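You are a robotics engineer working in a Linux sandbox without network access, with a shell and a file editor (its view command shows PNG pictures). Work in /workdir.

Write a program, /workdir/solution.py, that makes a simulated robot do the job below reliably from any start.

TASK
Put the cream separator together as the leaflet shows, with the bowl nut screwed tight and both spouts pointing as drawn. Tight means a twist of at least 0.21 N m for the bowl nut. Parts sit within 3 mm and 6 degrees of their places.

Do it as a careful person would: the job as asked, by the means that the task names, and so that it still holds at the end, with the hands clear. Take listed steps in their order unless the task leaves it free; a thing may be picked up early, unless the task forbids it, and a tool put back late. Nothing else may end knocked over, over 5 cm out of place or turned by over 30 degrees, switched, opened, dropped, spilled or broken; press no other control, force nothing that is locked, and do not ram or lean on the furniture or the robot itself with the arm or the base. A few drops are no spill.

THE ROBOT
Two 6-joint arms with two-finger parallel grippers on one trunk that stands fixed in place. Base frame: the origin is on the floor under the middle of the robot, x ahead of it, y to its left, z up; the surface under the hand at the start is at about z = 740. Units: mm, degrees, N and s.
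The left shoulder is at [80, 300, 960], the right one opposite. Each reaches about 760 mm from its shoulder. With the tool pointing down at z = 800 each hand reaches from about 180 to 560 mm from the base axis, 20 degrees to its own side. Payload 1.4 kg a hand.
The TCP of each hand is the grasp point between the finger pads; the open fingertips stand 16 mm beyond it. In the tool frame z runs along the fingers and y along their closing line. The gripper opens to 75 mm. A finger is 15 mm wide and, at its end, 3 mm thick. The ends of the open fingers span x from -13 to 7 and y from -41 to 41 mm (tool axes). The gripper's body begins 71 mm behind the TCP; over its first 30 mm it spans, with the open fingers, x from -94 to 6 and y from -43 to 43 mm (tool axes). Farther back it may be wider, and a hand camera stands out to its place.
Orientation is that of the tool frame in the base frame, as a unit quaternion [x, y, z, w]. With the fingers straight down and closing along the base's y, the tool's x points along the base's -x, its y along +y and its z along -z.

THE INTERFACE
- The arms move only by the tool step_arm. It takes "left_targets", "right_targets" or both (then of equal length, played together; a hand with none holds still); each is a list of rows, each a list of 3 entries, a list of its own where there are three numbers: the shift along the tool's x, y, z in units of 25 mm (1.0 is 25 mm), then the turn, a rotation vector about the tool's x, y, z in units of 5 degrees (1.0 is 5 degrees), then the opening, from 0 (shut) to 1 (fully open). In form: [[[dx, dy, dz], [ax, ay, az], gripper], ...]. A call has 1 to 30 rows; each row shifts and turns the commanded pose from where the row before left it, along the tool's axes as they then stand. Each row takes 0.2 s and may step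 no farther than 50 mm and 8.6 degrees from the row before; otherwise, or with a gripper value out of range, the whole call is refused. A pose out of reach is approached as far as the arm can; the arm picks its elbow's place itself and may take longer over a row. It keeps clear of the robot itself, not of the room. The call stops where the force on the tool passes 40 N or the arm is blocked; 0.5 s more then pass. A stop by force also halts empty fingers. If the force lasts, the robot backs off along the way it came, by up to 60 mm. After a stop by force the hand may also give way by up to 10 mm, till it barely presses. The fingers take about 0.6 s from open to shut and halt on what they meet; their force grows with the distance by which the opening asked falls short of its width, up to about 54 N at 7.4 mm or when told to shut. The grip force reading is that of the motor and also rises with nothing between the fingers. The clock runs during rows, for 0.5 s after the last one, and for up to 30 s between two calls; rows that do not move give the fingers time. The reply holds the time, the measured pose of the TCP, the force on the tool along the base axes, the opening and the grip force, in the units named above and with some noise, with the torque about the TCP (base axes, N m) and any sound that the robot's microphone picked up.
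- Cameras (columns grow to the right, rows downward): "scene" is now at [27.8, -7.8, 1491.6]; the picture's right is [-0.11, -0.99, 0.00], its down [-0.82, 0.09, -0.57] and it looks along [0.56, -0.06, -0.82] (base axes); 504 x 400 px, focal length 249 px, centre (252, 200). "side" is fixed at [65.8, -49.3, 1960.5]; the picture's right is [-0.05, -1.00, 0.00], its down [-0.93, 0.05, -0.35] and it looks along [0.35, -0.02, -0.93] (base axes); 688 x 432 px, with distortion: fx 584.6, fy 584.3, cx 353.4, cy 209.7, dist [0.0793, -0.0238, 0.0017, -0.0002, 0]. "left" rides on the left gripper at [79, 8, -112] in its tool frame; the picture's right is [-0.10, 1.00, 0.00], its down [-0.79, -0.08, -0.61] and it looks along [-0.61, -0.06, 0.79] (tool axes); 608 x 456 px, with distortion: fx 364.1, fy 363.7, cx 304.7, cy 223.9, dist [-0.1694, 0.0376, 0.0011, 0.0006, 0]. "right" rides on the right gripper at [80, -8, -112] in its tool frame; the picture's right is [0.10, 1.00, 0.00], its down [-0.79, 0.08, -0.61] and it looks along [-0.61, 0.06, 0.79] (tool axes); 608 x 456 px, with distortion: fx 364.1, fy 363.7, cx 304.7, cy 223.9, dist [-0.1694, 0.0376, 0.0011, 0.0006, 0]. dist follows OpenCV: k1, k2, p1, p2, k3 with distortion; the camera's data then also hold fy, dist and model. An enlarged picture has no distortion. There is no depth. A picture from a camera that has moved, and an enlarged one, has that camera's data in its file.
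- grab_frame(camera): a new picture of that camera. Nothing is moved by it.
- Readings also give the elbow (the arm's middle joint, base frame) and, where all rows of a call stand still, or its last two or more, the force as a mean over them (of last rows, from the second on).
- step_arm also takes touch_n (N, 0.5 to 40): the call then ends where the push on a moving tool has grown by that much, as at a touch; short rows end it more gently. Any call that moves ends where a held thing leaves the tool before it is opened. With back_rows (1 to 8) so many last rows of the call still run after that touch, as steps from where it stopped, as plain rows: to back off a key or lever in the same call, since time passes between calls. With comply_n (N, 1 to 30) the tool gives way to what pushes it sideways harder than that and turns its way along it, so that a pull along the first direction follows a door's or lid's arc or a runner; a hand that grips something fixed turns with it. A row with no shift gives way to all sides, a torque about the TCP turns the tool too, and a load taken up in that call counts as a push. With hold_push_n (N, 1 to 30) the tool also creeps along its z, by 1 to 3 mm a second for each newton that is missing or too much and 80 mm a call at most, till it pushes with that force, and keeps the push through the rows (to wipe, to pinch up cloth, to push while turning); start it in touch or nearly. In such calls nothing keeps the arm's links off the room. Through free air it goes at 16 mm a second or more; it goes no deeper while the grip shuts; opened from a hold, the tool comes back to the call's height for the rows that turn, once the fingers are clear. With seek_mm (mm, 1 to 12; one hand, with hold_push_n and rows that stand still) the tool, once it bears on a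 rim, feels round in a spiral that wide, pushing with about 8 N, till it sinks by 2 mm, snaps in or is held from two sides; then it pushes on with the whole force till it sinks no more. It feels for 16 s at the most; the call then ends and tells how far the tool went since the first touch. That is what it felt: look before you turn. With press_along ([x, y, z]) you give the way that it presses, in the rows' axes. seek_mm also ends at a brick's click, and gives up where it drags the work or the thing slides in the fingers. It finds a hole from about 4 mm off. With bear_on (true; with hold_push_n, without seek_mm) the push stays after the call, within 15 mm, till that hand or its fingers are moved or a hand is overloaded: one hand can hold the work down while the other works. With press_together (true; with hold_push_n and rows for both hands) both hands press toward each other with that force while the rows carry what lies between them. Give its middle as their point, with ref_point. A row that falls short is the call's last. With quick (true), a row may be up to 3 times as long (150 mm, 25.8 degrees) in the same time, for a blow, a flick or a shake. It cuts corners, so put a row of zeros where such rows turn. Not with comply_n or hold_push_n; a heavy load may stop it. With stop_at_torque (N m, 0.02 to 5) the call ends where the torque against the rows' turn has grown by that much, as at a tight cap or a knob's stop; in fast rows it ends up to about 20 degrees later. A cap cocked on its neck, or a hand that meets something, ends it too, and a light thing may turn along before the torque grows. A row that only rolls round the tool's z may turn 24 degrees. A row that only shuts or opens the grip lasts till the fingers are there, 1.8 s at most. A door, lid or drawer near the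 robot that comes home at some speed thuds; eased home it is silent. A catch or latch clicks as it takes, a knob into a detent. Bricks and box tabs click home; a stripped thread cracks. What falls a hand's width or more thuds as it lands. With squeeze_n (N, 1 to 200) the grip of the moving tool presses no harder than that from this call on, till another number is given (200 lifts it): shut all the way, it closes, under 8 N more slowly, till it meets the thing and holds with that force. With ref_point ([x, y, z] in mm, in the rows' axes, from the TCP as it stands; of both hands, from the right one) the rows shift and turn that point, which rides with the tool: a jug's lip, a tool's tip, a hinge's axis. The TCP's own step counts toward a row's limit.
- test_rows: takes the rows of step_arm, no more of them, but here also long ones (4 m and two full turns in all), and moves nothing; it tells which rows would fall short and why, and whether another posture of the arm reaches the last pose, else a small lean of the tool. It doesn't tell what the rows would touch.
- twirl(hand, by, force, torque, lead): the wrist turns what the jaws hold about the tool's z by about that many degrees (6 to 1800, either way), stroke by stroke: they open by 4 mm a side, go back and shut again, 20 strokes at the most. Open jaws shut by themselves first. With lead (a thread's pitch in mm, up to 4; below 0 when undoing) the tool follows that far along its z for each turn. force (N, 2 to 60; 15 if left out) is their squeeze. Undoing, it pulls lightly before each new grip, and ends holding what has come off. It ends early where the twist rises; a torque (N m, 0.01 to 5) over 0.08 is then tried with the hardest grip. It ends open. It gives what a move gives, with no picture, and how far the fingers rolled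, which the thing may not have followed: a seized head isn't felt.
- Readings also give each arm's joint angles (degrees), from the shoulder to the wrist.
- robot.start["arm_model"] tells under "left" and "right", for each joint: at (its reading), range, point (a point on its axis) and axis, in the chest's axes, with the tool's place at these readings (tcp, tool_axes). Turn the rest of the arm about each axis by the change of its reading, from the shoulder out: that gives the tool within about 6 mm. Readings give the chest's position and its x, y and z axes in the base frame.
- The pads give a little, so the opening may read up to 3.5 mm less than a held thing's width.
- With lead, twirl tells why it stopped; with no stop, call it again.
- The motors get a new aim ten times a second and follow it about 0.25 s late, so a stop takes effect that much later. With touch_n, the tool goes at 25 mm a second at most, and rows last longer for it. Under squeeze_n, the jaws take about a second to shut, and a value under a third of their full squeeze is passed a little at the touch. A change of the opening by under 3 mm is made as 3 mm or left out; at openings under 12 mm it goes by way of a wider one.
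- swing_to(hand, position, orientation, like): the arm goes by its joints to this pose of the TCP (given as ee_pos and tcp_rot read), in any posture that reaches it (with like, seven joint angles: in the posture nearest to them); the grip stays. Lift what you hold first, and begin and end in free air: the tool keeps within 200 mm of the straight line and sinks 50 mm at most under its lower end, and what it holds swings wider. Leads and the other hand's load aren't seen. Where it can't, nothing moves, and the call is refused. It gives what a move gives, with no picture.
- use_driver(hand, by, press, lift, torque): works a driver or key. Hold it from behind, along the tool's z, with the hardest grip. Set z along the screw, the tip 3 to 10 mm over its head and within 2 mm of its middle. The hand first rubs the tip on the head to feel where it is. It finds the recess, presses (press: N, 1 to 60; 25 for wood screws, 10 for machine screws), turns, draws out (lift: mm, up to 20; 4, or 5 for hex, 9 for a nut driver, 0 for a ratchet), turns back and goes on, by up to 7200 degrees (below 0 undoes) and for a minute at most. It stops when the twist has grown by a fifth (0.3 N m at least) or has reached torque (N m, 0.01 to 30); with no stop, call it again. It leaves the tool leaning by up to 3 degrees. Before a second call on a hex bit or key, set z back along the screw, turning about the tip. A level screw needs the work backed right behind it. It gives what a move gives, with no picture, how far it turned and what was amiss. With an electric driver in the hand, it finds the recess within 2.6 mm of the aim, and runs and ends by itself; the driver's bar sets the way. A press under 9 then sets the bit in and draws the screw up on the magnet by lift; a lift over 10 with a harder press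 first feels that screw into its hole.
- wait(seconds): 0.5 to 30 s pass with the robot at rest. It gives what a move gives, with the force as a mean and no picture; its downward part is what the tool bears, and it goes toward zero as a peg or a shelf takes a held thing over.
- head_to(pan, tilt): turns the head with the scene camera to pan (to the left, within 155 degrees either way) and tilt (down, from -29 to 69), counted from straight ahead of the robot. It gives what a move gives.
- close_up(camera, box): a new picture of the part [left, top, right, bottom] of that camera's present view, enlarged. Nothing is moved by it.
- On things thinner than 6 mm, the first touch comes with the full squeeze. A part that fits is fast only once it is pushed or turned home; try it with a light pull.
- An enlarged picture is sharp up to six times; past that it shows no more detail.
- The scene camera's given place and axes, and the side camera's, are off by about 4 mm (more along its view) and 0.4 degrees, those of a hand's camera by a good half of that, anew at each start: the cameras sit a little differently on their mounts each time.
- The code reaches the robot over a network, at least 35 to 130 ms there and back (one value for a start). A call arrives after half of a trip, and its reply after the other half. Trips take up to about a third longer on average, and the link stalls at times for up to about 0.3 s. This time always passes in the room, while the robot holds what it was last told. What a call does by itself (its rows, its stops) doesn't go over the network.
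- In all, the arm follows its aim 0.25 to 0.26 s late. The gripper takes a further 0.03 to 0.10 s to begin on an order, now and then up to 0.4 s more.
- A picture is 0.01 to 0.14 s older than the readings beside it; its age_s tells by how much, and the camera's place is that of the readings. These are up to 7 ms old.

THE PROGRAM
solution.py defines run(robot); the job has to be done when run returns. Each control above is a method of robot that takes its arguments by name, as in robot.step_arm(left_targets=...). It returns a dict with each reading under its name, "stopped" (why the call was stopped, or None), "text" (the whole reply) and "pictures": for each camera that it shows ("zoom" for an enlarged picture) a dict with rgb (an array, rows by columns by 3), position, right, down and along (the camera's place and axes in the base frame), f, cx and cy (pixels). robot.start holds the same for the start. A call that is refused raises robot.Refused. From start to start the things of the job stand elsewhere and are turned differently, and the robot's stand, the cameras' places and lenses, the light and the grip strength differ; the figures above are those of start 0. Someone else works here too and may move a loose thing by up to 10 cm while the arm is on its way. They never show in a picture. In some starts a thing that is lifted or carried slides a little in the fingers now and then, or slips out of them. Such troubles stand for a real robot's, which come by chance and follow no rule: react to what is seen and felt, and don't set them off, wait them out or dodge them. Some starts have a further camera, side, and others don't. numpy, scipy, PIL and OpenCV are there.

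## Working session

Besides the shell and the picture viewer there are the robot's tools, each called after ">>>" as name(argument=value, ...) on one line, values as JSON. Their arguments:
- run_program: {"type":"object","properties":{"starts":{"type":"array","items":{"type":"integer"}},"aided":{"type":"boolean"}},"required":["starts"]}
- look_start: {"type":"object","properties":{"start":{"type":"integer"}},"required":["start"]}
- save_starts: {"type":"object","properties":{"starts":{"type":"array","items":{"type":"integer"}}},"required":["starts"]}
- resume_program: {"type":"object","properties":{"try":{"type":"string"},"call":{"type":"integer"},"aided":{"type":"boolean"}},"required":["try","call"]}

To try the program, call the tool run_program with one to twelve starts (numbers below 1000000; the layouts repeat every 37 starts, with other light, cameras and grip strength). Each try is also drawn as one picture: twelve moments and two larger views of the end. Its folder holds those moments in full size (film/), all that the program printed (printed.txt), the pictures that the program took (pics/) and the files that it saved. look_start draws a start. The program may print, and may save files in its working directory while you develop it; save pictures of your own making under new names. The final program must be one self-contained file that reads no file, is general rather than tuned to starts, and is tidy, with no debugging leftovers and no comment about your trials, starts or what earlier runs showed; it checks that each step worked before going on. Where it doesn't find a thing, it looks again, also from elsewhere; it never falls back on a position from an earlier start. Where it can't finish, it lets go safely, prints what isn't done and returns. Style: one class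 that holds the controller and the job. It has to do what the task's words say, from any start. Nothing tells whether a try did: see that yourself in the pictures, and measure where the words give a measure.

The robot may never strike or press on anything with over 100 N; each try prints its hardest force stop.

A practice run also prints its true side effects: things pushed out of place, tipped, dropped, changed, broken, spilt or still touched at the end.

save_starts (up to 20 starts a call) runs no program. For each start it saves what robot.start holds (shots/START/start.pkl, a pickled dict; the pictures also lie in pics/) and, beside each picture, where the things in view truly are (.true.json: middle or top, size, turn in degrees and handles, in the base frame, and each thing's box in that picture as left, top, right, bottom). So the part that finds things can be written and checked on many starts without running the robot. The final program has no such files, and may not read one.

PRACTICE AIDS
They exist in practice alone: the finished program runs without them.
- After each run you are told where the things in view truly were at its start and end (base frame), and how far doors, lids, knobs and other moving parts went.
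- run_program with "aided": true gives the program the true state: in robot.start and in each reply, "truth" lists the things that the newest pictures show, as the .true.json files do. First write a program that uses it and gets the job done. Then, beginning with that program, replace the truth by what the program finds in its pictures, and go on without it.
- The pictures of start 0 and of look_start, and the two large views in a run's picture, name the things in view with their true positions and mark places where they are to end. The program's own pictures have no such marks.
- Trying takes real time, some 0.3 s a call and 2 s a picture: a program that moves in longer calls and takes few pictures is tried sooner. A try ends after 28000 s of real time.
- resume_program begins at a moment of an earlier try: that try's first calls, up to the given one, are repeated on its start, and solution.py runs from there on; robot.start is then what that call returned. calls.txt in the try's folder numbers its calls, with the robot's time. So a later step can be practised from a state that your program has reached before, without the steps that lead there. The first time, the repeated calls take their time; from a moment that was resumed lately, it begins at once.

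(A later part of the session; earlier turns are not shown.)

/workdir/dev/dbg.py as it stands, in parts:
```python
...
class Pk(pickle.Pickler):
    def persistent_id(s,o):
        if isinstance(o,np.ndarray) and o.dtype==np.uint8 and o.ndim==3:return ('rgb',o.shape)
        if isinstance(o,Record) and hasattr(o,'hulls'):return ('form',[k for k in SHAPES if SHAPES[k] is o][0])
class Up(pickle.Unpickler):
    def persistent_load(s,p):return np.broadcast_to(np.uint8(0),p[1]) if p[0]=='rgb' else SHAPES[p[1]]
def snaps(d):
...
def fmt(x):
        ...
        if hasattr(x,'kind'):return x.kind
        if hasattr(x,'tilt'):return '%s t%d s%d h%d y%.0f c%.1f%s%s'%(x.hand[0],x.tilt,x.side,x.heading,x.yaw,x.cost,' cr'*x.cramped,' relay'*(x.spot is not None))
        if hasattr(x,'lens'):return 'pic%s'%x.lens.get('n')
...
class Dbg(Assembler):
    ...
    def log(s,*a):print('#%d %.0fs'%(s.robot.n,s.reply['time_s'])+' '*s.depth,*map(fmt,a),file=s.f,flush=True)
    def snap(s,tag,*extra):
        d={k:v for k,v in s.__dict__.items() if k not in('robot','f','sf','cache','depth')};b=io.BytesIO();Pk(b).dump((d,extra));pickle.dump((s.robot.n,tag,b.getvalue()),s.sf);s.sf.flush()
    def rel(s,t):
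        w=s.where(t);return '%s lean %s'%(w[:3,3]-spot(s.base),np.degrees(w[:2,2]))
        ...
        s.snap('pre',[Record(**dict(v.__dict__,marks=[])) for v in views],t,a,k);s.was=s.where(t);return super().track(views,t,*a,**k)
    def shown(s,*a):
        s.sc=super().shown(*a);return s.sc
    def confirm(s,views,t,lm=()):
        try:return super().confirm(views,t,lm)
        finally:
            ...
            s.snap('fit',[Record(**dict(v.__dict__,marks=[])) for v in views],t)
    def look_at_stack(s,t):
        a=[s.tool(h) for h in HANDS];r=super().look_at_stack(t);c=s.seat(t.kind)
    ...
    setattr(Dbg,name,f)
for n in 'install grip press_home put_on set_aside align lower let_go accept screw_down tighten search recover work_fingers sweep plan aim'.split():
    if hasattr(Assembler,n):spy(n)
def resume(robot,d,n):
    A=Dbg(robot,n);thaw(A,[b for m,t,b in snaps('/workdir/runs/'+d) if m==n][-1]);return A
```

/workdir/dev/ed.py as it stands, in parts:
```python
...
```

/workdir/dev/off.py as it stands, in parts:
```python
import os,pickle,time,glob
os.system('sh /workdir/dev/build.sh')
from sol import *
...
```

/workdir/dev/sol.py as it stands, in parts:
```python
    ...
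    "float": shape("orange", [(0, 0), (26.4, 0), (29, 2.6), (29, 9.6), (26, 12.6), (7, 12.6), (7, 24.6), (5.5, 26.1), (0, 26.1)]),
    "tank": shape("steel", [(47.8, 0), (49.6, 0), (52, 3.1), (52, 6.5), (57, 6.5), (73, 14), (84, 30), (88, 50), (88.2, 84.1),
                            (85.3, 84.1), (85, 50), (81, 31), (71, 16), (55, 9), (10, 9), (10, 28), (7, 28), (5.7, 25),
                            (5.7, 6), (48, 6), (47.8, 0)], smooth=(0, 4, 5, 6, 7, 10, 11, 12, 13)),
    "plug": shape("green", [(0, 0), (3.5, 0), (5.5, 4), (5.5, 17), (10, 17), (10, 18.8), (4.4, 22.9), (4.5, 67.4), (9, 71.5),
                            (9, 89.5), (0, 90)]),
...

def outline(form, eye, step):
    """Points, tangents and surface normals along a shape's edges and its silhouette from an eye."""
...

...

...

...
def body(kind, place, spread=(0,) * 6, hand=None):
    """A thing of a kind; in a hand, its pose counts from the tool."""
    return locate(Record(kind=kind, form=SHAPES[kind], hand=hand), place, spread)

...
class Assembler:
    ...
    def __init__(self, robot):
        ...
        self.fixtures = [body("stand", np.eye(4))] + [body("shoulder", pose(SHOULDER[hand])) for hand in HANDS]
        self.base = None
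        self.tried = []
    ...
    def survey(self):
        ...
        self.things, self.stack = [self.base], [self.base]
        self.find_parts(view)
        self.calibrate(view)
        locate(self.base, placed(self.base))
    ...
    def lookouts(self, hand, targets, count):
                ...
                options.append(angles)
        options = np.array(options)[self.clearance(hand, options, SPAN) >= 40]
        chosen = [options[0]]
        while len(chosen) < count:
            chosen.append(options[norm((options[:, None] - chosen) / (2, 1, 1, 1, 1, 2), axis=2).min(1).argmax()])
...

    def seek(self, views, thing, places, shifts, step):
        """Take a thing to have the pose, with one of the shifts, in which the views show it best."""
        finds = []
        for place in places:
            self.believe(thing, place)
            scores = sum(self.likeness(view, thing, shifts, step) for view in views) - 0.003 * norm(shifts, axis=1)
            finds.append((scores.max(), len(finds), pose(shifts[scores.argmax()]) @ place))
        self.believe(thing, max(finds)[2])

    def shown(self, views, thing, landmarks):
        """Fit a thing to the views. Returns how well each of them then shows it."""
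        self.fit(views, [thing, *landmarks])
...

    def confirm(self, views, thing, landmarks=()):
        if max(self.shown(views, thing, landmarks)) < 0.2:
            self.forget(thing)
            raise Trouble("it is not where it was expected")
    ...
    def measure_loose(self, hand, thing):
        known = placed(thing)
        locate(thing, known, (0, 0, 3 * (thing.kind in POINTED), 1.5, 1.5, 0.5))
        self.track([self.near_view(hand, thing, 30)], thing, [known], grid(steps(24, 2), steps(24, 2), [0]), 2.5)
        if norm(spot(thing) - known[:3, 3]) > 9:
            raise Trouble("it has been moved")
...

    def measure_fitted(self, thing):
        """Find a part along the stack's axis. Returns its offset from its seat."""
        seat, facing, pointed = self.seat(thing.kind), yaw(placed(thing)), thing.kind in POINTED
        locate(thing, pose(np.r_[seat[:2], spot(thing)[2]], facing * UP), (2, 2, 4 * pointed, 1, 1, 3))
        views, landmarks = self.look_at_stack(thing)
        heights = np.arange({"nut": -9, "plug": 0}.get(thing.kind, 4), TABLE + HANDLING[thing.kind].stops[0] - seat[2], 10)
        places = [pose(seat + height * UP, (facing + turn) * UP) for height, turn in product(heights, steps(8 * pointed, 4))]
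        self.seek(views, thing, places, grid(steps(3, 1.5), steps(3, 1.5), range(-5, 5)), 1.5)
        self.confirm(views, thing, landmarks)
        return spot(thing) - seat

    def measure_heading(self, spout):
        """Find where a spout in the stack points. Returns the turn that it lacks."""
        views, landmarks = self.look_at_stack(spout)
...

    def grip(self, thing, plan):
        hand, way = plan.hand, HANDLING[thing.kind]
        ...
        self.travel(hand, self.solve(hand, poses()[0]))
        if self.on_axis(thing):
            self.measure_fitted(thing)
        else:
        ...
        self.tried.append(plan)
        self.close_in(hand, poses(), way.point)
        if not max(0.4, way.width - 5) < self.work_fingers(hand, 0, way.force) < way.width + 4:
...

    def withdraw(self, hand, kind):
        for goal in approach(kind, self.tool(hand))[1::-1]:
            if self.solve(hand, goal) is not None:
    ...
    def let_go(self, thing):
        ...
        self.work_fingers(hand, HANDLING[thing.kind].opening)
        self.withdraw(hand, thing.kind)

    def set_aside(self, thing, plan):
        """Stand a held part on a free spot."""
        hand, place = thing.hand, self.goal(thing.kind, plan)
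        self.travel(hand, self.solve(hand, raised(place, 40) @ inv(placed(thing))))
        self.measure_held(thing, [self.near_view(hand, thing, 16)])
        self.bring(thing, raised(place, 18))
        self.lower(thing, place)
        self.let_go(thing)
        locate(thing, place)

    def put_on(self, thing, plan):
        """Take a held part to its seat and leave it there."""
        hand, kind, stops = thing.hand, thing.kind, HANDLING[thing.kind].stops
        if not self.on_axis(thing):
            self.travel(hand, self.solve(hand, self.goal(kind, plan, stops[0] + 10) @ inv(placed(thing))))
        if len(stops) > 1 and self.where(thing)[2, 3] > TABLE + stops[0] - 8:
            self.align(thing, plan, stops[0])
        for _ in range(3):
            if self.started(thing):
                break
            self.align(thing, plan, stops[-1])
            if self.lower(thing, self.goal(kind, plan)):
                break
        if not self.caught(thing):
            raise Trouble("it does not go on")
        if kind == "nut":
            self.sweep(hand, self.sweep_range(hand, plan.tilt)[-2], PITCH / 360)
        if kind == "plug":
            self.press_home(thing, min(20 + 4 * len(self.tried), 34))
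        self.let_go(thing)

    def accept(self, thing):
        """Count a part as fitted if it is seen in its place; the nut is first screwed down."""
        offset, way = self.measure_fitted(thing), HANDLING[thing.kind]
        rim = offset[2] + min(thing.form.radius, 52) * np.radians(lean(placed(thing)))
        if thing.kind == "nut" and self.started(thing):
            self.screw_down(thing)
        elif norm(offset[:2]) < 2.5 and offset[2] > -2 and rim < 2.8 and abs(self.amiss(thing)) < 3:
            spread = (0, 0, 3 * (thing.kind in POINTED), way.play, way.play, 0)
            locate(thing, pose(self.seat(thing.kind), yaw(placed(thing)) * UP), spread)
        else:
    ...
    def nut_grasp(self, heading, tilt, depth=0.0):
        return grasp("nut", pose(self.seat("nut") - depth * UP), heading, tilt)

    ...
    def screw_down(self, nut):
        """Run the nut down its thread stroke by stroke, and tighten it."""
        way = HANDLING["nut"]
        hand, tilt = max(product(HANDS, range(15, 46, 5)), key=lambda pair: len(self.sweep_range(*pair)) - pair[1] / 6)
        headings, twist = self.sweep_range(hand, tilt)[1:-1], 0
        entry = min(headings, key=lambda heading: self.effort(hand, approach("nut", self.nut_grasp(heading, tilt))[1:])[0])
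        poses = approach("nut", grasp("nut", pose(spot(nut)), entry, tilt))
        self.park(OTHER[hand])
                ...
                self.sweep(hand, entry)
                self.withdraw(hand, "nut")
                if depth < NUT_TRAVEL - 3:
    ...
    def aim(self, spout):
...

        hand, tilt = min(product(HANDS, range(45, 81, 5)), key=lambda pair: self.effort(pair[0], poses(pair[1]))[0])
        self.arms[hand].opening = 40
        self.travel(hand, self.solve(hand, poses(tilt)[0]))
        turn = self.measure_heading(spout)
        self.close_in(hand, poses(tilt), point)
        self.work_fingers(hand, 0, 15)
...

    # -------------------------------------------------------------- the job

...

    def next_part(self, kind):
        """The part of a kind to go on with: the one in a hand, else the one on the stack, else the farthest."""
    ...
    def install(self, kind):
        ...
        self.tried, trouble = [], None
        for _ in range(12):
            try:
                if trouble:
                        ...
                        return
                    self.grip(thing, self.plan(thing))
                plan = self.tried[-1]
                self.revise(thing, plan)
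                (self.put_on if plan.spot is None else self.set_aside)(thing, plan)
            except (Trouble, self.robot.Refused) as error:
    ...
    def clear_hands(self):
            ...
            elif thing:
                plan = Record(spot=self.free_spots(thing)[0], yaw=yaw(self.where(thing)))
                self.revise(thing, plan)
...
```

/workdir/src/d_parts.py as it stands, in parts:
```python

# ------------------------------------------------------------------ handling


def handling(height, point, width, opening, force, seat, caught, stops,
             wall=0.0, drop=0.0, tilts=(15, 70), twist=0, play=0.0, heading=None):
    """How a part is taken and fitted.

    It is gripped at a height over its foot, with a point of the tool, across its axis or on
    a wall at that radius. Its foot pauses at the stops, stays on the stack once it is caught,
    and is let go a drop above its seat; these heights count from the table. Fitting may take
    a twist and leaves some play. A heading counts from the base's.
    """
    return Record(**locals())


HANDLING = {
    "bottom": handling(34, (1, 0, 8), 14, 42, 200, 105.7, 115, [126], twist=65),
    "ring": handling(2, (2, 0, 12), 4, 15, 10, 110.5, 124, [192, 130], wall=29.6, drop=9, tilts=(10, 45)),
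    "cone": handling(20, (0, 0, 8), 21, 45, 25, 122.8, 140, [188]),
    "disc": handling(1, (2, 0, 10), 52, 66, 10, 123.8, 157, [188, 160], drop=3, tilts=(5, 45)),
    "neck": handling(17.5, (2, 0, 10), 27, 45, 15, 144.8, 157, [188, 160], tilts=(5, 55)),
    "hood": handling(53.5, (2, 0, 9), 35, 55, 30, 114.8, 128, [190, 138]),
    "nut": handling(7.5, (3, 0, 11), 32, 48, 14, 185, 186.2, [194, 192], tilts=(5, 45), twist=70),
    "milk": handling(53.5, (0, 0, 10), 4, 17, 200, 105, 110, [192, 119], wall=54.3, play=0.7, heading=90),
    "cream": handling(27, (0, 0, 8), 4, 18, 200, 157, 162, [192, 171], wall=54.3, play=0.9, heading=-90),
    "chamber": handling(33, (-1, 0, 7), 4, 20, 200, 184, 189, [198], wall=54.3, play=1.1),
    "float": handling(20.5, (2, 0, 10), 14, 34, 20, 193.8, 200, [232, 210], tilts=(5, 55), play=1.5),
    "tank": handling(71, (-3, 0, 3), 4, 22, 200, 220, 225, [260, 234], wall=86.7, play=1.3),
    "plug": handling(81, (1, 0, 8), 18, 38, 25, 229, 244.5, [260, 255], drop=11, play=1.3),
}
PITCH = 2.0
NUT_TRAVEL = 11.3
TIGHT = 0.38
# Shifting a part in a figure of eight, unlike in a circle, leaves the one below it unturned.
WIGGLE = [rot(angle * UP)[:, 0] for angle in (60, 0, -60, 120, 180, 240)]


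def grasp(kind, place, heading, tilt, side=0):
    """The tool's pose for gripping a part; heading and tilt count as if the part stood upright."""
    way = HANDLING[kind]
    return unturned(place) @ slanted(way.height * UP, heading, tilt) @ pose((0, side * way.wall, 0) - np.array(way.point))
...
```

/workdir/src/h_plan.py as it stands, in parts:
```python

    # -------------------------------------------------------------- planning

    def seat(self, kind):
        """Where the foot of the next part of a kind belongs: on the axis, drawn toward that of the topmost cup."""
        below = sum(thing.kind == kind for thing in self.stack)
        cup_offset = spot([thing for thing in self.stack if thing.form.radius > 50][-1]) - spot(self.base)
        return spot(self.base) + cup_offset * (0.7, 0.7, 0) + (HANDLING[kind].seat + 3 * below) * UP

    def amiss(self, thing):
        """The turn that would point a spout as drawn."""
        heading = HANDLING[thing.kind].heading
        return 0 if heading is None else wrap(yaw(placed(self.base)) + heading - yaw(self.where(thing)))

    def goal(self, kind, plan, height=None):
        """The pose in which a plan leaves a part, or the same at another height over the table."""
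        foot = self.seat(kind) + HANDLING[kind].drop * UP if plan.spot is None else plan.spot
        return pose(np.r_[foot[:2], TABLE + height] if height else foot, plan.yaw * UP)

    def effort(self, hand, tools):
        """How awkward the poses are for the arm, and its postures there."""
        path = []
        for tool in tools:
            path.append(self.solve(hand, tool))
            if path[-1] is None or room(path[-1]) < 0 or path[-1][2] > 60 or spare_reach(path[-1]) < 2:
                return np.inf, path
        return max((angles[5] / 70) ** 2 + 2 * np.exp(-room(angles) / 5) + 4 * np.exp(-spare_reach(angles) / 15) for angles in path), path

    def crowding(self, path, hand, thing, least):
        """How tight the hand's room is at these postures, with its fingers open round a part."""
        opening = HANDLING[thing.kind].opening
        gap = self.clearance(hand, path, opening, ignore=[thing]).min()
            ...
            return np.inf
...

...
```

View /workdir/v/a.png

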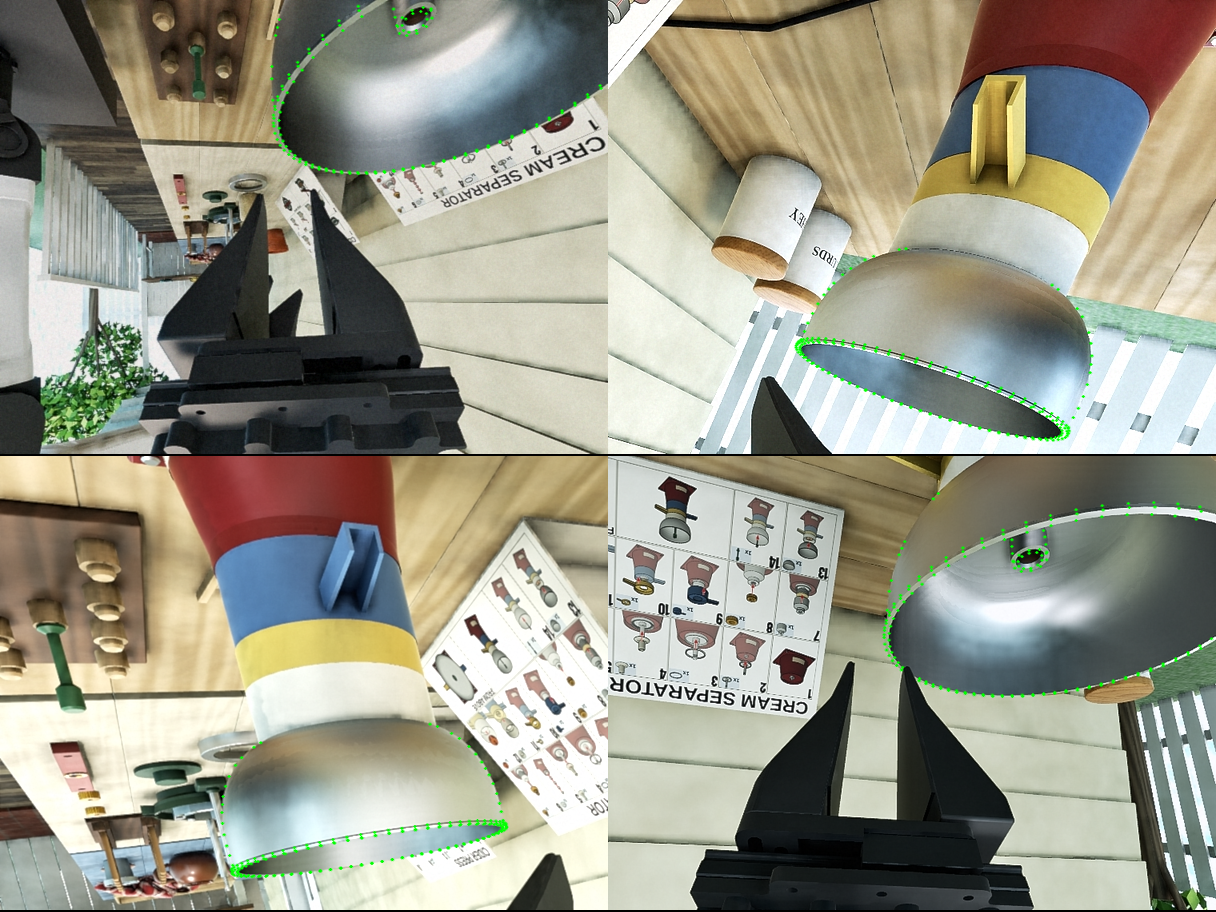

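```bash
cd /workdir; cp -r src src_024; cd dev; cat > t.py <<'E'
from ed import sub
import re
sub('b_shapes',('    "tank": shape(','    "plug": shape('),'''    "tank": shape("steel", [(47.8, 0), (49.6, 0), (52, 3.1), (52, 6.5), (56.2, 6.5), (65.3, 12), (74.2, 21), (80.8, 33), (85, 48),
                            (86.5, 63), (86.6, 82), (87.7, 82.2), (87.8, 84), (85.3, 84), (84.5, 63), (79, 34), (66, 14.5), (56, 9),
                            (9.6, 9), (9.6, 26.5), (7.3, 26.5), (5.7, 25), (5.7, 6), (48, 6), (47.8, 0)],
                  smooth=(0, 4, 5, 6, 7, 8, 9, 10, 14, 15, 16, 17, 21)),
''',
'''def outline(form, eye, step):''','''def attitudes(kind):
    """Turns that cover all the ways in which a kind of part can lie."""
    return [rot(tip * rot(direction * UP)[:, 1]) @ rot(spin * UP)
            for tip in range(0, 91 if kind in ("ring", "nut") else 181, 15)
            for direction in np.linspace(0, 360, int(23 * np.sin(np.radians(tip))) + 1, endpoint=False)
            for spin in range(0, 360, 20 if kind in POINTED else 360)]


def tipped(form, foot, heading, tip):
    """The pose of a shape that touches the ground at a foot, tipped toward a heading."""
    lowest = (form.profile @ (-abs(np.sin(np.radians(tip))), np.cos(np.radians(tip)))).min()
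    return pose(foot - lowest * UP, tip * rot(heading * UP)[:, 1])


def safe_tip(form):
    """How far a shape may be tipped and yet surely fall back on its foot."""
    return np.degrees(np.arctan2(form.profile[1, 0], surface(form, 100)[:, 2].mean())) - 18


def outline(form, eye, step):''')
sub('c_pics','form=SHAPES[kind], hand=hand)','form=SHAPES[kind], way=HANDLING.get(kind), hand=hand)')
open('/workdir/src/d_parts.py','w').write('''

# ------------------------------------------------------------------ handling


def handling(kind, height, point, width, opening, force, seat, caught, stops,
             wall=0.0, drop=0.0, tilts=(15, 70), twist=0, play=0.0, heading=None):
    """How a part is taken and fitted.

    It is gripped at a height over its foot, with a point of the tool, across its axis or on
    a wall at that radius. Its foot pauses at the stops, stays on the stack once it is caught,
    and is let go a drop above its seat; these heights count from the table. Fitting may take
    a twist and leaves some play. A heading counts from the base's.
    """
    return Record(**locals())


HANDLING = {way.kind: way for way in (
    handling("bottom", 34, (1, 0, 8), 14, 42, 200, 106, 115, [126], twist=65),
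    handling("ring", 2, (2, 0, 12), 4, 15, 10, 110.5, 126, [192, 131], wall=29.6, drop=11, tilts=(10, 45)),
    handling("cone", 20, (0, 0, 8), 21, 45, 25, 122.8, 140, [188]),
    handling("disc", 1, (2, 0, 10), 52, 66, 18, 124, 157, [188, 160], drop=3, tilts=(5, 45)),
    handling("neck", 17.5, (2, 0, 10), 27, 45, 18, 144.6, 157, [188, 160], tilts=(5, 55)),
    handling("hood", 53.5, (2, 0, 9), 35, 55, 30, 114.8, 128, [190, 138]),
    handling("nut", 7.5, (3, 0, 11), 32, 48, 14, 185, 186.2, [194, 192], tilts=(5, 45), twist=70),
    handling("milk", 53.5, (0, 0, 10), 4, 17, 200, 105, 110, [192, 119], wall=54.3, play=0.7, heading=90),
    handling("cream", 27, (0, 0, 8), 4, 18, 200, 157, 162, [192, 171], wall=54.3, play=0.9, heading=-90),
    handling("chamber", 33, (-1, 0, 7), 4, 20, 200, 184, 189, [198], wall=54.3, play=1.1),
    handling("float", 20.5, (2, 0, 10), 14, 34, 20, 193.8, 200, [232, 210], tilts=(5, 55), play=1.5),
    handling("tank", 71, (-3, 0, 3), 4, 22, 200, 220, 225, [260, 234], wall=86.5, play=1.5),
    handling("plug", 81, (1, 0, 8), 18, 38, 25, 229.6, 244.5, [260, 255], drop=10.5, play=1.5),
)}
# Where a part that lies upside down is gripped across its whole width.
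RIMS = {"cone": 1, "neck": 1, "hood": 12, "float": 5}
PITCH = 2.0
NUT_TRAVEL = 11.3
TIGHT = 0.38
# Shifting a part in a figure of eight, unlike in a circle, leaves the one below it unturned.
WIGGLE = [rot(angle * UP)[:, 0] for angle in (60, 0, -60, 120, 180, 240)]


def sunk(way, tool):
    """How far the fingertips, the fingers' roots or the camera would reach into the table."""
    corners = np.r_[box((-4.5, 6.5), (-way.width / 2, way.width / 2), [15]), box([-97], (-43, 43), [-50]), [(99, 0, -99)]]
    return max(0, TABLE - apply(tool, corners)[:, 2].min())


def grasp(way, place, heading, tilt, side=0):
    """The tool's pose for gripping a part; heading and tilt count as if the part stood upright."""
    return unturned(place) @ slanted(way.height * UP, heading, tilt) @ pose((0, side * way.wall, 0) - np.array(way.point))


def approach(way, tool, steep=False):
    """The tool's poses for a look at a part, just above it, and in its grasp as far as the table allows."""
    tool = raised(tool, sunk(way, tool))
    above = raised(tool, min(SHAPES[way.kind].height - way.height + 17, 36))
    return raised(above, 25) if steep else above @ pose((0, 0, -45)), above, tool


def delivery(way, tool, foot, fitting):
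    """The tool's poses for bringing a part to a foot, working it there and drawing back."""
    twisted = [swung(tool, foot, -way.twist)] if fitting and way.twist else []
    return [raised(tool, TABLE + way.stops[0] + 10 - foot[2] if fitting else 40), *twisted, *approach(way, tool)]
''')
open('/workdir/src/h_plan.py','w').write('''
    # -------------------------------------------------------------- planning

    def seat(self, kind):
        """Where the foot of the next part of a kind belongs: on the axis, drawn toward that of the topmost cup."""
        below = sum(thing.kind == kind for thing in self.stack)
        cup_offset = spot([thing for thing in self.stack if thing.form.radius > 50][-1]) - spot(self.base)
        return spot(self.base) + cup_offset * (0.7, 0.7, 0) + (HANDLING[kind].seat + 3 * below) * UP

    def amiss(self, thing):
        """The turn that would point a spout as drawn."""
        heading = thing.way.heading
        return 0 if heading is None else wrap(yaw(placed(self.base)) + heading - yaw(self.where(thing)))

    def goal(self, thing, plan, height=None):
        """The pose in which a plan leaves a part on the stack, or the same at another height over the table."""
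        foot = self.seat(thing.kind) + thing.way.drop * UP
        return pose(np.r_[foot[:2], TABLE + height] if height else foot, yaw(plan.place) * UP)

    def effort(self, hand, tools):
        """How awkward the poses are for the arm, and its postures there."""
        path = []
        for tool in tools:
            path.append(self.solve(hand, tool))
            if path[-1] is None or room(path[-1]) < 0 or path[-1][2] > 60 or spare_reach(path[-1]) < 2:
                return np.inf, path
        return max((angles[5] / 70) ** 2 + 2 * np.exp(-room(angles) / 5) + 4 * np.exp(-spare_reach(angles) / 15) for angles in path), path

    def crowding(self, path, hand, thing, least):
        """How tight the hand's room is at these postures, with its fingers open round a part."""
        gap = self.clearance(hand, path, thing.way.opening, ignore=[thing]).min()
        bulky = thing.kind in POINTED or lean(placed(thing)) > 10
        if gap < least or bulky and self.clearance(hand, path, thing.way.opening).min() < least - 4:
            return np.inf
        return 5 * np.exp((least - gap) / 6)

    def takes(self, thing, hand, tilt, side, cramped):
        """The headings from which a hand reaches a part where it is."""
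        for heading in range(-180, 180, 5 if cramped else 10):
            tool = grasp(thing.way, placed(thing), heading, tilt, side)
            shallow, slope = sunk(thing.way, tool), abs(tool[2, 1])
            if shallow < 6.5 and slope < 0.4:
                effort, path = self.effort(hand, approach(thing.way, tool, cramped))
                stale = sum((old.hand, old.side) == (hand, side) and abs(old.heading - heading) < 25 for old in self.tried)
                if effort < np.inf:
                    yield Record(cost=effort + shallow + 6 * slope + 1.5 * stale, heading=heading, path=path)

    def puts(self, thing, hand, tilt, side, foot, fitting):
        """The poses in which a hand can let go of a part at a foot. A toppled one may be left tipped or lying."""
        turn, safe, tips = fitting * self.amiss(thing), safe_tip(thing.form), [0]
        if not fitting and lean(placed(thing)) > 40:
            tips = [0, safe / 3, 2 * safe / 3, safe, 100] if safe > 0 else [90]
        for tip, heading in product(tips, range(-180, 180, 10)):
            place = tipped(thing.form, foot, heading, np.copysign(tip, tilt))
            tool = grasp(thing.way, place, heading + turn, tilt, side)
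            fall = sunk(thing.way, tool)
            effort, path = self.effort(hand, delivery(thing.way, raised(tool, fall), foot, fitting))
            if tip >= 90:
                effort += 25 + 20 * abs(place[:3, 2] @ unit((foot - SHOULDER[hand]) * (1, 1, 0)) - 0.3)
            if effort < np.inf and fall < 50:
                yield Record(cost=effort + tip / 20 + fall / 5, heading=heading, path=path, place=raised(place, fall) @ pose(turn=turn * UP))

    def options(self, thing, foot, fitting, cramped):
        """The pairs of a take and a put with the same grasp, and their costs so far."""
        way, facing = thing.way, yaw(placed(thing))
        first, last = way.tilts if fitting else (-180, 175) if lean(placed(thing)) > 40 else (-15, way.tilts[1])
        for hand, tilt, side in product(HANDS, range(first, last + 1, 5), (1, -1) if way.wall else (0,)):
            takes = list(self.takes(thing, hand, tilt, side, cramped))
            for put, take in product(self.puts(thing, hand, tilt, side, foot, fitting) if takes else (), takes):
                amiss = fitting and way.heading is not None and abs(wrap(put.heading - take.heading))
                yield Record(cost=take.cost + put.cost + min(((tilt - 20) / 20) ** 2, 6.5) + 5 * (amiss > 0) + amiss / 30,
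                             hand=hand, tilt=tilt, side=side, heading=take.heading, fitting=fitting, cramped=cramped,
                             place=put.place @ pose(turn=(facing + put.heading - take.heading) * UP), paths=(take.path, put.path))

    def best_option(self, thing, free_spot=None):
        """The best way to take a part to its seat, or else to a free spot where it can be gripped anew."""
        fitting = free_spot is None
        foot = self.seat(thing.kind) + thing.way.drop * UP if fitting else free_spot
        for cramped in (False, True):
            best, tight = Record(cost=np.inf), {}
            for option in sorted(self.options(thing, foot, fitting, cramped), key=lambda option: option.cost):
                if option.cost > best.cost - 0.5:
                    break
                for path, least in zip(option.paths, (-2 if cramped else 2, -4 if fitting else 0)):
                    if id(path) not in tight and option.cost < np.inf:
                        tight[id(path)] = self.crowding(path, option.hand, thing, least)
                    option.cost += tight.get(id(path), 0)
                best = min(best, option, key=lambda option: option.cost)
            if best.cost < np.inf:
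                return best
        return None

    def free_spots(self, thing):
        """Empty pegs for an upright disc and bare table for other parts, the handiest first."""
        if thing.kind == "disc" and lean(self.where(thing)) <= 40:
            spots = [foot for rack in self.things if rack.kind == "rack" for foot in apply(placed(rack), PEGS + PERCH["disc"] * UP)]
            others, margin = self.loose(), 5
        else:
            spots = apply(placed(self.base), grid(range(-140, 141, 40), range(-400, 401, 40), [0]))
            others, margin = without(self.things, thing), 50
        spots = [foot for foot in spots if all(
            distance(other.form, apply(inv(placed(other)), [foot + 10 * UP])) > thing.form.radius + margin for other in others)]
        return sorted(spots, key=lambda foot: norm(abs(foot[:2]) - (440, 230)) + 0.3 * norm(foot - self.where(thing)[:3, 3]))

    def plan(self, thing):
        plan, known = self.best_option(thing), placed(thing)
        for foot in [] if plan else self.free_spots(thing)[:8]:
            self.believe(thing, pose(foot, yaw(known) * UP))
            onward = lean(known) > 40 or self.best_option(thing)
            self.believe(thing, known)
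            plan = onward and self.best_option(thing, foot)
            if plan:
                break
        if not plan:
            raise Trouble("there is no way to grip it")
        return plan

    def revise(self, thing, plan):
        """Keep a plan within reach of a part that has shifted in the fingers: turn it otherwise, or set it aside."""
        others = [] if self.on_axis(thing) else [(pose(foot), False) for foot in self.free_spots(thing)[:8]]
        for (place, fitting), turn in product([(plan.place, plan.fitting)] + others, sorted(steps(180, 10), key=abs)):
            place = swung(place, place[:3, 3], turn)
            path = [self.solve(thing.hand, tool) for tool in delivery(thing.way, place @ inv(placed(thing)), place[:3, 3], fitting)]
            if all(angles is not None for angles in path) and self.clearance(thing.hand, path, thing.way.opening).min() > -9:
                plan.place, plan.fitting = place, fitting
                return

    def handiest(self, opening, variants, poses):
        """The hand and the variant whose poses are the easiest to reach and the clearest of all else."""
        def cost(pair):
            effort, path = self.effort(pair[0], poses(pair[1]))
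            return effort if effort == np.inf else effort + np.exp(-self.clearance(pair[0], path, opening) / 3).sum()

        return min(product(HANDS, variants), key=cost)
''')
sub('f_find','''        self.find_parts(view)
        self.calibrate(view)''','''        self.first_view = view
        self.find_parts(view)
        self.calibrate(view)''',
'''        options = np.array(options)[self.clearance(hand, options, SPAN) >= 40]
        chosen = [options[0]]
        while len(chosen) < count:''','''        options = np.array([angles for angles in options if self.clearance(hand, [angles], SPAN) >= 40])
        chosen = list(options[:1])
        while 0 < len(chosen) < count:''')
sub('e_see','self.base = None','self.base = self.first_view = None')
sub('j_job',
('    def seek(','    def shown('),'''    def seek(self, views, thing, places, shifts, step):
        """Take a thing to have the pose, with one of the shifts, in which the views show it best. Returns the ranking."""
        finds = []
        for place in places:
            self.believe(thing, place)
            scores = sum(self.likeness(view, thing, shifts, step) for view in views) - 0.003 * norm(shifts, axis=1).clip(0, 30)
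            finds.append((-scores.max(), len(finds), pose(shifts[scores.argmax()]) @ place))
        self.believe(thing, min(finds)[2])
        return [place for _, _, place in sorted(finds)]

''',
'def shown(self, views, thing, landmarks):','def shown(self, views, thing, landmarks=()):',
'''    def confirm(self, views, thing, landmarks=()):
        if max(self.shown(views, thing, landmarks)) < 0.2:
''','''    def confirm(self, views, thing, landmarks=(), floor=TABLE - 5):
        if max(self.shown(views, thing, landmarks)) < (0.2 if thing.hand else 0.32) or self.where(thing)[2, 3] < floor:
''',
'''        known = placed(thing)
        locate(thing, known, (0, 0, 3 * (thing.kind in POINTED), 1.5, 1.5, 0.5))
''','''        known = placed(thing)
        leans = lean(known) > 1
        locate(thing, known, (2 * leans, 2 * leans, 3 * (leans or thing.kind in POINTED), 1.5, 1.5, 0.5))
''',
('    def measure_fitted(','    def measure_heading('),'''    def measure_fitted(self, thing):
        """Find a part along the stack's axis. Returns its offset from its seat."""
        seat, known, pointed = self.seat(thing.kind), placed(thing), thing.kind in POINTED
        lowest = -NUT_TRAVEL if thing.kind == "nut" else 0
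        locate(thing, known, (2, 2, 4 * pointed, 1, 1, 3))
        views, landmarks = self.look_at_stack(thing)
        heights = np.arange(lowest + 4, TABLE + thing.way.stops[0] - seat[2], 10)
        places = [pose(seat + height * UP, (yaw(known) + turn) * UP) for height, turn in product(heights, steps(8 * pointed, 4))]
        self.seek(views, thing, places + [known], grid(steps(3, 1.5), steps(3, 1.5), range(-5, 5)), 1.5)
        self.confirm(views, thing, landmarks, seat[2] + lowest - (2 if thing.kind == "disc" else 4))
        return spot(thing) - seat

''',
('    def grip(','        if self.on_axis(thing):\n            self.measure_fitted'),'''    def reach(self, hand, tool, opening):
        """Bring an empty hand to a pose, with the other one out of its way."""
        self.park(OTHER[hand])
        self.arms[hand].opening = opening
        self.travel(hand, self.solve(hand, tool))

    def grip(self, thing, plan):
        hand, way = plan.hand, thing.way

        def poses():
            return approach(way, grasp(way, placed(thing), plan.heading, plan.tilt, plan.side), plan.cramped)

        self.reach(hand, poses()[0], way.opening)
''',
'''    def withdraw(self, hand, kind):
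        for goal in approach(kind, ''','''    def withdraw(self, hand, way):
        for goal in approach(way, ''',
'self.withdraw(hand, thing.kind)','self.withdraw(hand, thing.way)',
('    def set_aside(','    # ---------'),'''    def set_aside(self, thing, plan):
        """Put a held part down on a free spot. Unless it is left standing there, it has to be found anew."""
        hand, hold = thing.hand, inv(placed(thing))
        self.travel(hand, self.solve(hand, raised(plan.place @ hold, 40 + sunk(thing.way, plan.place @ hold))))
        self.measure_held(thing, [self.near_view(hand, thing, 16)])
        fall = sunk(thing.way, plan.place @ inv(placed(thing)))
        self.bring(thing, raised(plan.place, fall + 18))
        self.lower(thing, raised(plan.place, fall))
        self.let_go(thing)
        locate(thing, plan.place)
        if lean(plan.place) > 1 or plan.place[2, 3] + fall > TABLE + PERCH.get(thing.kind, 0) + 1:
            self.forget(thing)

    def put_on(self, thing, plan):
        """Take a held part to its seat and leave it there."""
        hand, stops = thing.hand, thing.way.stops
        if not self.on_axis(thing):
            self.travel(hand, self.solve(hand, self.goal(thing, plan, stops[0] + 10) @ inv(placed(thing))))
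        if len(stops) > 1 and self.where(thing)[2, 3] > TABLE + stops[0] - 8:
            self.align(thing, plan, stops[0])
        for _ in range(3):
            if self.started(thing):
                break
            self.align(thing, plan, stops[-1])
            if self.lower(thing, self.goal(thing, plan)):
                break
        if not self.caught(thing):
            raise Trouble("it does not go on")
        if thing.kind == "nut":
            self.sweep(hand, self.sweep_range(hand, plan.tilt)[-2], PITCH / 360)
        if thing.kind == "plug":
            self.press_home(thing, min(20 + 4 * len(self.tried), 32))
            self.centre(thing)
        self.let_go(thing)

    def centre(self, plug):
        """The cups' plays add up, so draw the tank onto the base's axis by its plug."""
        for _ in range(3):
            self.measure_held(plug, *self.look_at_stack(plug))
            offset = (spot(self.base) - self.where(plug)[:3, 3]) * (1, 1, 0)
            if norm(offset) < 1.1:
                return
            self.settle(plug.hand, pose(offset) @ self.tool(plug.hand), spot(plug), 0.7, 4)

    def tuck_in(self, ring):
        """Stroke a ring that rides on the rim of the bowl's bottom inward, with the shut fingers."""
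        seat = self.seat("ring")
        offset = (spot(ring) - seat) * (1, 1, 0)
        outward = unit(offset - 20 * placed(ring)[:3, 2] * (1, 1, 0))

        def poses(heading):
            track = ((31 + norm(offset), 75), (31 + norm(offset), 16), (31 + norm(offset), 4), (27, 4))
            return [slanted(seat + radius * outward + height * UP, heading, 25) @ pose((-5, 0, -16)) for radius, height in track]

        hand, heading = self.handiest(0, range(-180, 180, 10), poses)
        high, above, touch, inside = poses(heading)
        self.reach(hand, high, 0)
        self.look_at_stack(ring)
        self.close_in(hand, (high, above), (5, 0, 16))
        for goal in (touch, inside, above, high):
            self.line(hand, goal, 3)

    def accept(self, thing):
        """Count a part as fitted if it is seen in its place; the nut is first screwed down."""
        offset, play = self.measure_fitted(thing), thing.way.play
        rim = offset[2] + min(thing.form.radius, 52) * np.radians(lean(placed(thing)))
        if thing.kind == "nut" and self.started(thing):
            self.screw_down(thing)
        elif norm(offset[:2]) < 2.5 + 1.5 * play and rim < 2.6 and abs(self.amiss(thing)) < 3:
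            locate(thing, pose(self.seat(thing.kind), yaw(placed(thing)) * UP), (0, 0, 3 * (thing.kind in POINTED), play, play, 0))
        else:
            return False
        self.stack.append(thing)
        return True

''',
'return grasp("nut", pose(','return grasp(HANDLING["nut"], pose(',
'approach("nut", self.nut_grasp','approach(way, self.nut_grasp',
'approach("nut", grasp("nut", ','approach(way, grasp(way, ',
'way = HANDLING["nut"]','way = nut.way',
'self.withdraw(hand, "nut")','self.withdraw(hand, way)',
('        hand, tilt = min(product(HANDS, range(45, 81','        turn = self.measure_heading(spout)\n        self.close_in'),'''        hand, tilt = self.handiest(40, range(45, 81, 5), poses)
        self.reach(hand, poses(tilt)[0], 40)
''',
('    # -------------------------------------------------------------- the job','    def next_part('),'''    # -------------------------------------------------------------- lost parts

    def tumble(self, views, kind, middle, shifts):
        """The part of a kind that the views show best about a middle, however it lies, as (likeness, thing)."""
        form, spread, finds = SHAPES[kind], (12, 12, 12, 8, 8, 8), []
        step = max(3, form.bound / 10)
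        places = [pose(middle, turn) @ pose(-form.middle) for turn in attitudes(kind)]
        for place in self.seek(views, body(kind, np.eye(4)), places, shifts, step)[:8]:
            thing = body(kind, place, spread)
            self.fit(views, [thing], reach=1.5 * step)
            finds.append((np.mean(self.shown(views, thing)), thing))
        return max(finds, key=lambda find: find[0])

    def suspects(self, view, kind):
        """Parts of a kind in any pose, where a view shows their colour and something new, as (likeness, thing)."""
        xs, ys, bound = range(-260, 340, 3), range(-640, 640, 3), SHAPES[kind].bound
        table, camera = apply(placed(self.base), grid(xs, ys, [0])), self.camera_frame(view)[0]

        def on_table(source, *function):
            pixels = project(source.lens, apply(inv(self.camera_frame(source)[0]), table))
            return sample(self.filtered(source, *function), pixels.reshape(len(xs), len(ys), 2))

        if view.camera == "scene":
            change = on_table(view, tones) - on_table(self.first_view, tones)
            new = norm(change - np.median(change, axis=(0, 1)), axis=2) > 0.12
        else:
            new = self.visible(view, camera, apply(inv(camera), table)).reshape(len(xs), len(ys))
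        weight = cv2.GaussianBlur(new * on_table(view, colour_field, SHAPES[kind].colour, view.wood, True), (0, 0), bound / 5).ravel()
        found = []
        while len(found) < 6 and weight.max() > 0.02:
            ground = table[weight.argmax()]
            weight[norm(table - ground, axis=1) < 1.3 * bound] = 0
            ray = ground + np.outer(range(1, 330, 3), unit(camera[:3, 3] - ground))
            middle = ray[self.visible(view, camera, apply(inv(camera), ray[:-4])).argmax() + 4]
            found.append(self.tumble([view], kind, middle, grid(*[steps(0.7 * bound, max(2.5, bound / 12))] * 2, [0])))
        return found

    def inspect(self, sighting, guess):
        """Look from two more sides at what may be a lost part, and keep it if it is one."""
        kind, middle = guess.kind, apply(placed(guess), guess.form.middle)
        ray = unit(self.camera_frame(sighting)[0][:3, 3] - middle)
        hand, views = min(HANDS, key=lambda hand: norm(middle - SHOULDER[hand])), [sighting]
        self.park(OTHER[hand])
        for angles in self.lookouts(hand, [middle], 2):
            self.travel(hand, angles)
            views.append(self.near_view(hand, guess, 45))
        score, thing = self.tumble(views, kind, middle, np.outer(steps(45, 3), ray))
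        if score > 0.33 and all(norm(spot(other) - spot(thing)) > 12 for other in self.things if other.kind == kind):
            if lean(placed(thing)) < 4:
                locate(thing, pose(spot(thing), yaw(placed(thing)) * UP))
            if lean(placed(thing)) > 135 and kind in RIMS:
                width = 2 * thing.form.radius
                thing.way = Record(**dict(vars(thing.way), height=RIMS[kind], width=width, opening=min(width + 14, SPAN)))
            self.things.append(thing)

    def outlooks(self, kind):
        """Views of the table, first from the head, then from the hands."""
        yield self.table_view()
        for hand in HANDS[::-1]:
            for angles in self.lookouts(hand, self.cells(kind), 8):
                self.park(OTHER[hand])
                self.travel(hand, angles)
                yield self.wide_view(hand)

    def search(self, kind):
        """Look for a part on the stack's axis, and then all over the table."""
        for hand in HANDS:
            self.park(hand)
        if self.tried and self.tried[-1].fitting:
            self.things.append(body(kind, self.tried[-1].place))
            with suppress(Trouble):
                self.measure_fitted(self.things[-1])
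                return
        for view in self.outlooks(kind):
            guesses = self.sightings(view, kind, self.cells(kind)) + self.suspects(view, kind)
            for score, guess in sorted(guesses, key=lambda guess: -guess[0])[:3]:
                if score > 0.22:
                    self.inspect(view, guess)
                if kind not in self.missing():
                    return

    # -------------------------------------------------------------- the job

''',
'for _ in range(12):\n            try:','for _ in range(16):\n            try:',
'''                        return
                    self.grip(thing, self.plan(thing))
''','''                        return
                    if kind == "ring" and self.caught(thing):
                        self.tuck_in(thing)
                        continue
                    self.grip(thing, self.plan(thing))
''',
'(self.put_on if plan.spot is None else','(self.put_on if plan.fitting else',
'Record(spot=self.free_spots(thing)[0], yaw=yaw(self.where(thing)))','Record(place=pose(self.free_spots(thing)[0], yaw(self.where(thing)) * UP), fitting=False)',
)
for f in('e_see','j_job'):
    p='/workdir/src/%s.py'%f;s=open(p).read().replace('HANDLING[thing.kind]','thing.way');open(p,'w').write(s)
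s=open('dbg.py').read()
s=s.replace("x.heading,x.yaw,x.cost,' cr'*x.cramped,' relay'*(x.spot is not None))","x.heading,yaw(x.place),x.cost,' cr'*x.cramped,'' if x.fitting else ' relay %s lean %.0f'%(x.place[:3,3],lean(x.place)))")
s=s.replace("def confirm(s,views,t,lm=()):\n        try:return super().confirm(views,t,lm)","def confirm(s,views,t,*a):\n        try:return super().confirm(views,t,*a)")
s=s.replace("sweep plan aim'","sweep plan aim centre tuck_in inspect'")
s=s.replace("    def look_at_stack(","""    def tumble(s,views,*a):
        s.snap('tumble',[Record(**dict(v.__dict__,marks=[])) for v in views],*a);t0=time.process_time();r=super().tumble(views,*a);t=r[1]
        s.log('  tumble',views[-1],r[0],apply(placed(t),t.form.middle),'lean %.0f dir %.0f cpu %.0f'%(lean(placed(t)),bearing(placed(t)[:,2]),time.process_time()-t0));return r
    def suspects(s,v,k):
        cv2.imwrite('table%d.png'%s.robot.n,v.lens['rgb'][...,::-1]);s.snap('suspects',v,k);return super().suspects(v,k)
    def calibrate(s,v):
        cv2.imwrite('first.png',v.lens['rgb'][...,::-1]);return super().calibrate(v)
    def look_at_stack(""")
s=s.replace("if m==n][-1]);return A","if m==n][-1])\n    A.first_view.lens['rgb']=cv2.imread('/workdir/runs/%s/first.png'%d)[...,::-1].copy();cv2.imwrite('first.png',A.first_view.lens['rgb'][...,::-1]);return A")
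s=s.replace("        if isinstance(o,Record) and hasattr(o,'hulls')","        if isinstance(o,Record) and hasattr(o,'stops') and o is HANDLING[o.kind]:return ('way',o.kind)\n        if isinstance(o,Record) and hasattr(o,'hulls')")
s=s.replace("if p[0]=='rgb' else SHAPES[p[1]]","if p[0]=='rgb' else (HANDLING if p[0]=='way' else SHAPES)[p[1]]")
s=s.replace("def snap(s,tag,*extra):\n","def snap(s,tag,*extra):\n        if s.first_view:s.first_view.marks=[]\n")
open('dbg.py','w').write(s)
E
python t.py; cat build.sh feas.py; sh mk.sh r2.py
```

```text
cat /workdir/src/[a-z]_*.py /workdir/dev/dbg.py > /workdir/dev/sol.py
from off import *
import sys
LAY=pickle.load(open('lay.pkl','rb'))
def layout(s):
    A=fake(s);A.things=[body(NAMES[t['name']],pose(foot(t),t['yaw']*UP)) for t in TRUTH[s]];D=[t for t in A.things if t.kind in('disc','neck')];c=np.mean([spot(t) for t in D],0)*[1,1,0]
    ring=[t for t in A.things if t.kind=='ring'][0]
    A.things+=[body('plug',pose(c+756*UP)),body('rack',pose(c+740*UP,(bearing(placed(D[0])[:,0])+90)*UP)),body('rest',raised(placed(ring),-9))]+[body(k,LAY[s][k][1]) for k in('nut','tank','base')]
    A.base=A.things[-1];A.stack=[A.base];return A
if __name__=='__main__':
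  for s in eval(sys.argv[1]):
    A=layout(s);o=[];t0=time.time()
    for kind in PARTS:
        t=max((t for t in A.loose() if t.kind==kind),key=lambda t:spot(t)[0])
        for k in range(3):
            try:p=A.plan(t);p.fitting=p.spot is None
            except Trouble:o.append(kind.upper()+'!');locate(t,pose(A.seat(kind)));break
            if p.cost>9 or k or p.cramped or not p.fitting:o.append('%s %s%d %.0f%s%s'%(kind,p.hand[0],p.tilt,p.cost,' cr'*p.cramped,' relay'*(not p.fitting)))
            locate(t,raised(A.goal(kind,p),-HANDLING[kind].drop*p.fitting));h=HANDLING[kind].heading
            if p.fitting and abs(A.amiss(t))<2:break
        A.stack.append(t)
    print(s,'%.0fs'%(time.time()-t0),', '.join(o),flush=True)
```

```bash
cd /workdir/dev; cat > t.py <<'E'
from ed import sub
sub('b_shapes',('def tipped(','def safe_tip'),'''def tipped(form, ground, heading, tip):
    """The pose of a shape over a spot on the ground that it touches, tipped toward a heading."""
    turn = rot(tip * rot(heading * UP)[:, 1])
    lowest = (form.profile @ (-norm(turn[:2, 2]), turn[2, 2])).min()
    return pose(ground - np.r_[form.middle[2] * turn[:2, 2], lowest], turn)


''')
sub('h_plan','heading=heading, path=path)\n','heading=heading, path=path, tool=inv(placed(thing)) @ tool)\n',
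'place=raised(place, fall) @ pose','place=place @ pose',
'heading=take.heading, fitting','heading=take.heading, tool=take.tool, fitting')
sub('j_job',('''
        def poses():
            return approach(way, grasp''','        if self.on_axis(thing):\n            self.measure_fitted'),'''        self.reach(hand, approach(way, placed(thing) @ plan.tool, plan.cramped)[0], way.opening)
''','self.close_in(hand, poses(), way.point)','self.close_in(hand, approach(way, placed(thing) @ plan.tool, plan.cramped), way.point)',
'plan.place[2, 3] + fall > TABLE + PERCH.get(thing.kind, 0) + 1','fall > 8')
s=open('feas.py').read().replace(';p.fitting=p.spot is None','').replace('A.goal(kind,p)','p.place');open('feas.py','w').write(s)
E
python t.py; nproc; cat > lie.py <<'E'
from feas import *
A=layout(3);kind=sys.argv[1];L=float(sys.argv[2])
for k in PARTS[:PARTS.index(kind)]:
    t=[t for t in A.loose() if t.kind==k][0];locate(t,pose(A.seat(k),(HANDLING[k].heading or 0)*UP));A.stack.append(t)
t=[t for t in A.loose() if t.kind==kind][0]
if L>135 and kind in RIMS:t.way=Record(**dict(vars(t.way),height=RIMS[kind],width=2*t.form.radius,opening=min(2*t.form.radius+14,75)))
A.things=A.stack+[t]
for g in eval(sys.argv[3]):
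    o=[];t0=time.time()
    for d in range(-180,180,30):
        locate(t,tipped(t.form,np.r_[g,TABLE],d,L))
        try:p=A.plan(t);o.append('%d:%s%d %s%.0f'%(d,p.hand[0],p.tilt,'F' if p.fitting else 'L%.0f/%.0f c'%(lean(p.place),sunk(t.way,p.place@p.tool)),p.cost)+'cr'*p.cramped)
        except Trouble:o.append('%d:X'%d)
    print(kind,L,g,'%.0fs'%((time.time()-t0)/12),' | '.join(o),flush=True)
E
export OMP_NUM_THREADS=1 OPENBLAS_NUM_THREADS=1; sed -i "s#^os.system('sh /workdir/dev/build.sh')#os.environ.get('NB') or os.system('sh /workdir/dev/build.sh')#" off.py; sh build.sh; export NB=1; (timeout 500 python feas.py '(0,3,7)' & timeout 500 python lie.py hood 90 '((440,-300),(600,-400))' & timeout 500 python lie.py cone 113 '((440,-300),(600,-400))' & timeout 500 python lie.py plug 90 '((440,-300),(600,-400))'; wait)
```

```text
2
plug 90.0 (440, -300) 2s -180:r-105 L90/0 c41 | -150:r-80 L90/0 c42 | -120:r60 F7 | -90:r60 F6 | -60:r70 F8 | -30:r70 F11cr | 0:r95 L90/0 c42 | 30:r125 L90/0 c42 | 60:r125 L90/0 c43 | 90:r-110 L90/0 c41 | 120:r65 F8 | 150:r-95 L90/0 c40
hood 90.0 (440, -300) 3s -180:r-50 L0/0 c8 | -150:r-50 L0/0 c8 | -120:r50 F5 | -90:r50 F4 | -60:r60 F7 | -30:r70 F9cr | 0:r85 L20/0 c8 | 30:r70 F11cr | 60:r95 L30/0 c9 | 90:r95 L30/0 c11 | 120:r55 F6 | 150:r-50 L0/0 c8
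0 32s 
plug 90.0 (600, -400) 2s -180:r-80 L90/0 c44 | -150:r-90 L90/0 c44 | -120:r60 F9 | -90:r70 F15 | -60:r125 L90/0 c40 | -30:r125 L90/0 c40 | 0:r125 L90/0 c40 | 30:r125 L90/0 c40 | 60:r105 L90/0 c40 | 90:r70 F13 | 120:r-95 L90/0 c43 | 150:r-80 L90/0 c44
cone 113.0 (440, -300) 4s -180:r-70 L29/0 c10 | -150:r-65 L29/0 c10 | -120:r-65 L29/0 c11 | -90:r85 L43/0 c10 | -60:r95 L43/0 c10 | -30:r100 L43/0 c10 | 0:r100 L43/0 c11 | 30:r100 L43/0 c10 | 60:r100 L43/0 c11 | 90:r100 L43/0 c12 | 120:r-65 L29/0 c11 | 150:r-65 L29/0 c10
3 23s 
hood 90.0 (600, -400) 2s -180:r-35 L0/0 c8 | -150:r-50 L0/0 c8 | -120:r50 F7 | -90:r70 F12 | -60:r100 L30/0 c12 | -30:r110 L30/15 c18 | 0:r110 L30/15 c19 | 30:r100 L30/0 c13 | 60:r95 L30/0 c12 | 90:r55 F8 | 120:r-35 L0/0 c8 | 150:r-35 L0/0 c8
7 17s ring r20 9
cone 113.0 (600, -400) 2s -180:r-65 L29/0 c9 | -150:r-65 L29/0 c10 | -120:r-65 L29/0 c12 | -90:r95 L43/0 c13 | -60:r110 L43/17 c20 | -30:r140 L100/0 c39 | 0:r140 L100/0 c38 | 30:r115 L43/29 c22 | 60:r100 L43/0 c14 | 90:r90 L43/0 c12 | 120:r-65 L29/0 c10 | 150:r-65 L29/0 c9
```

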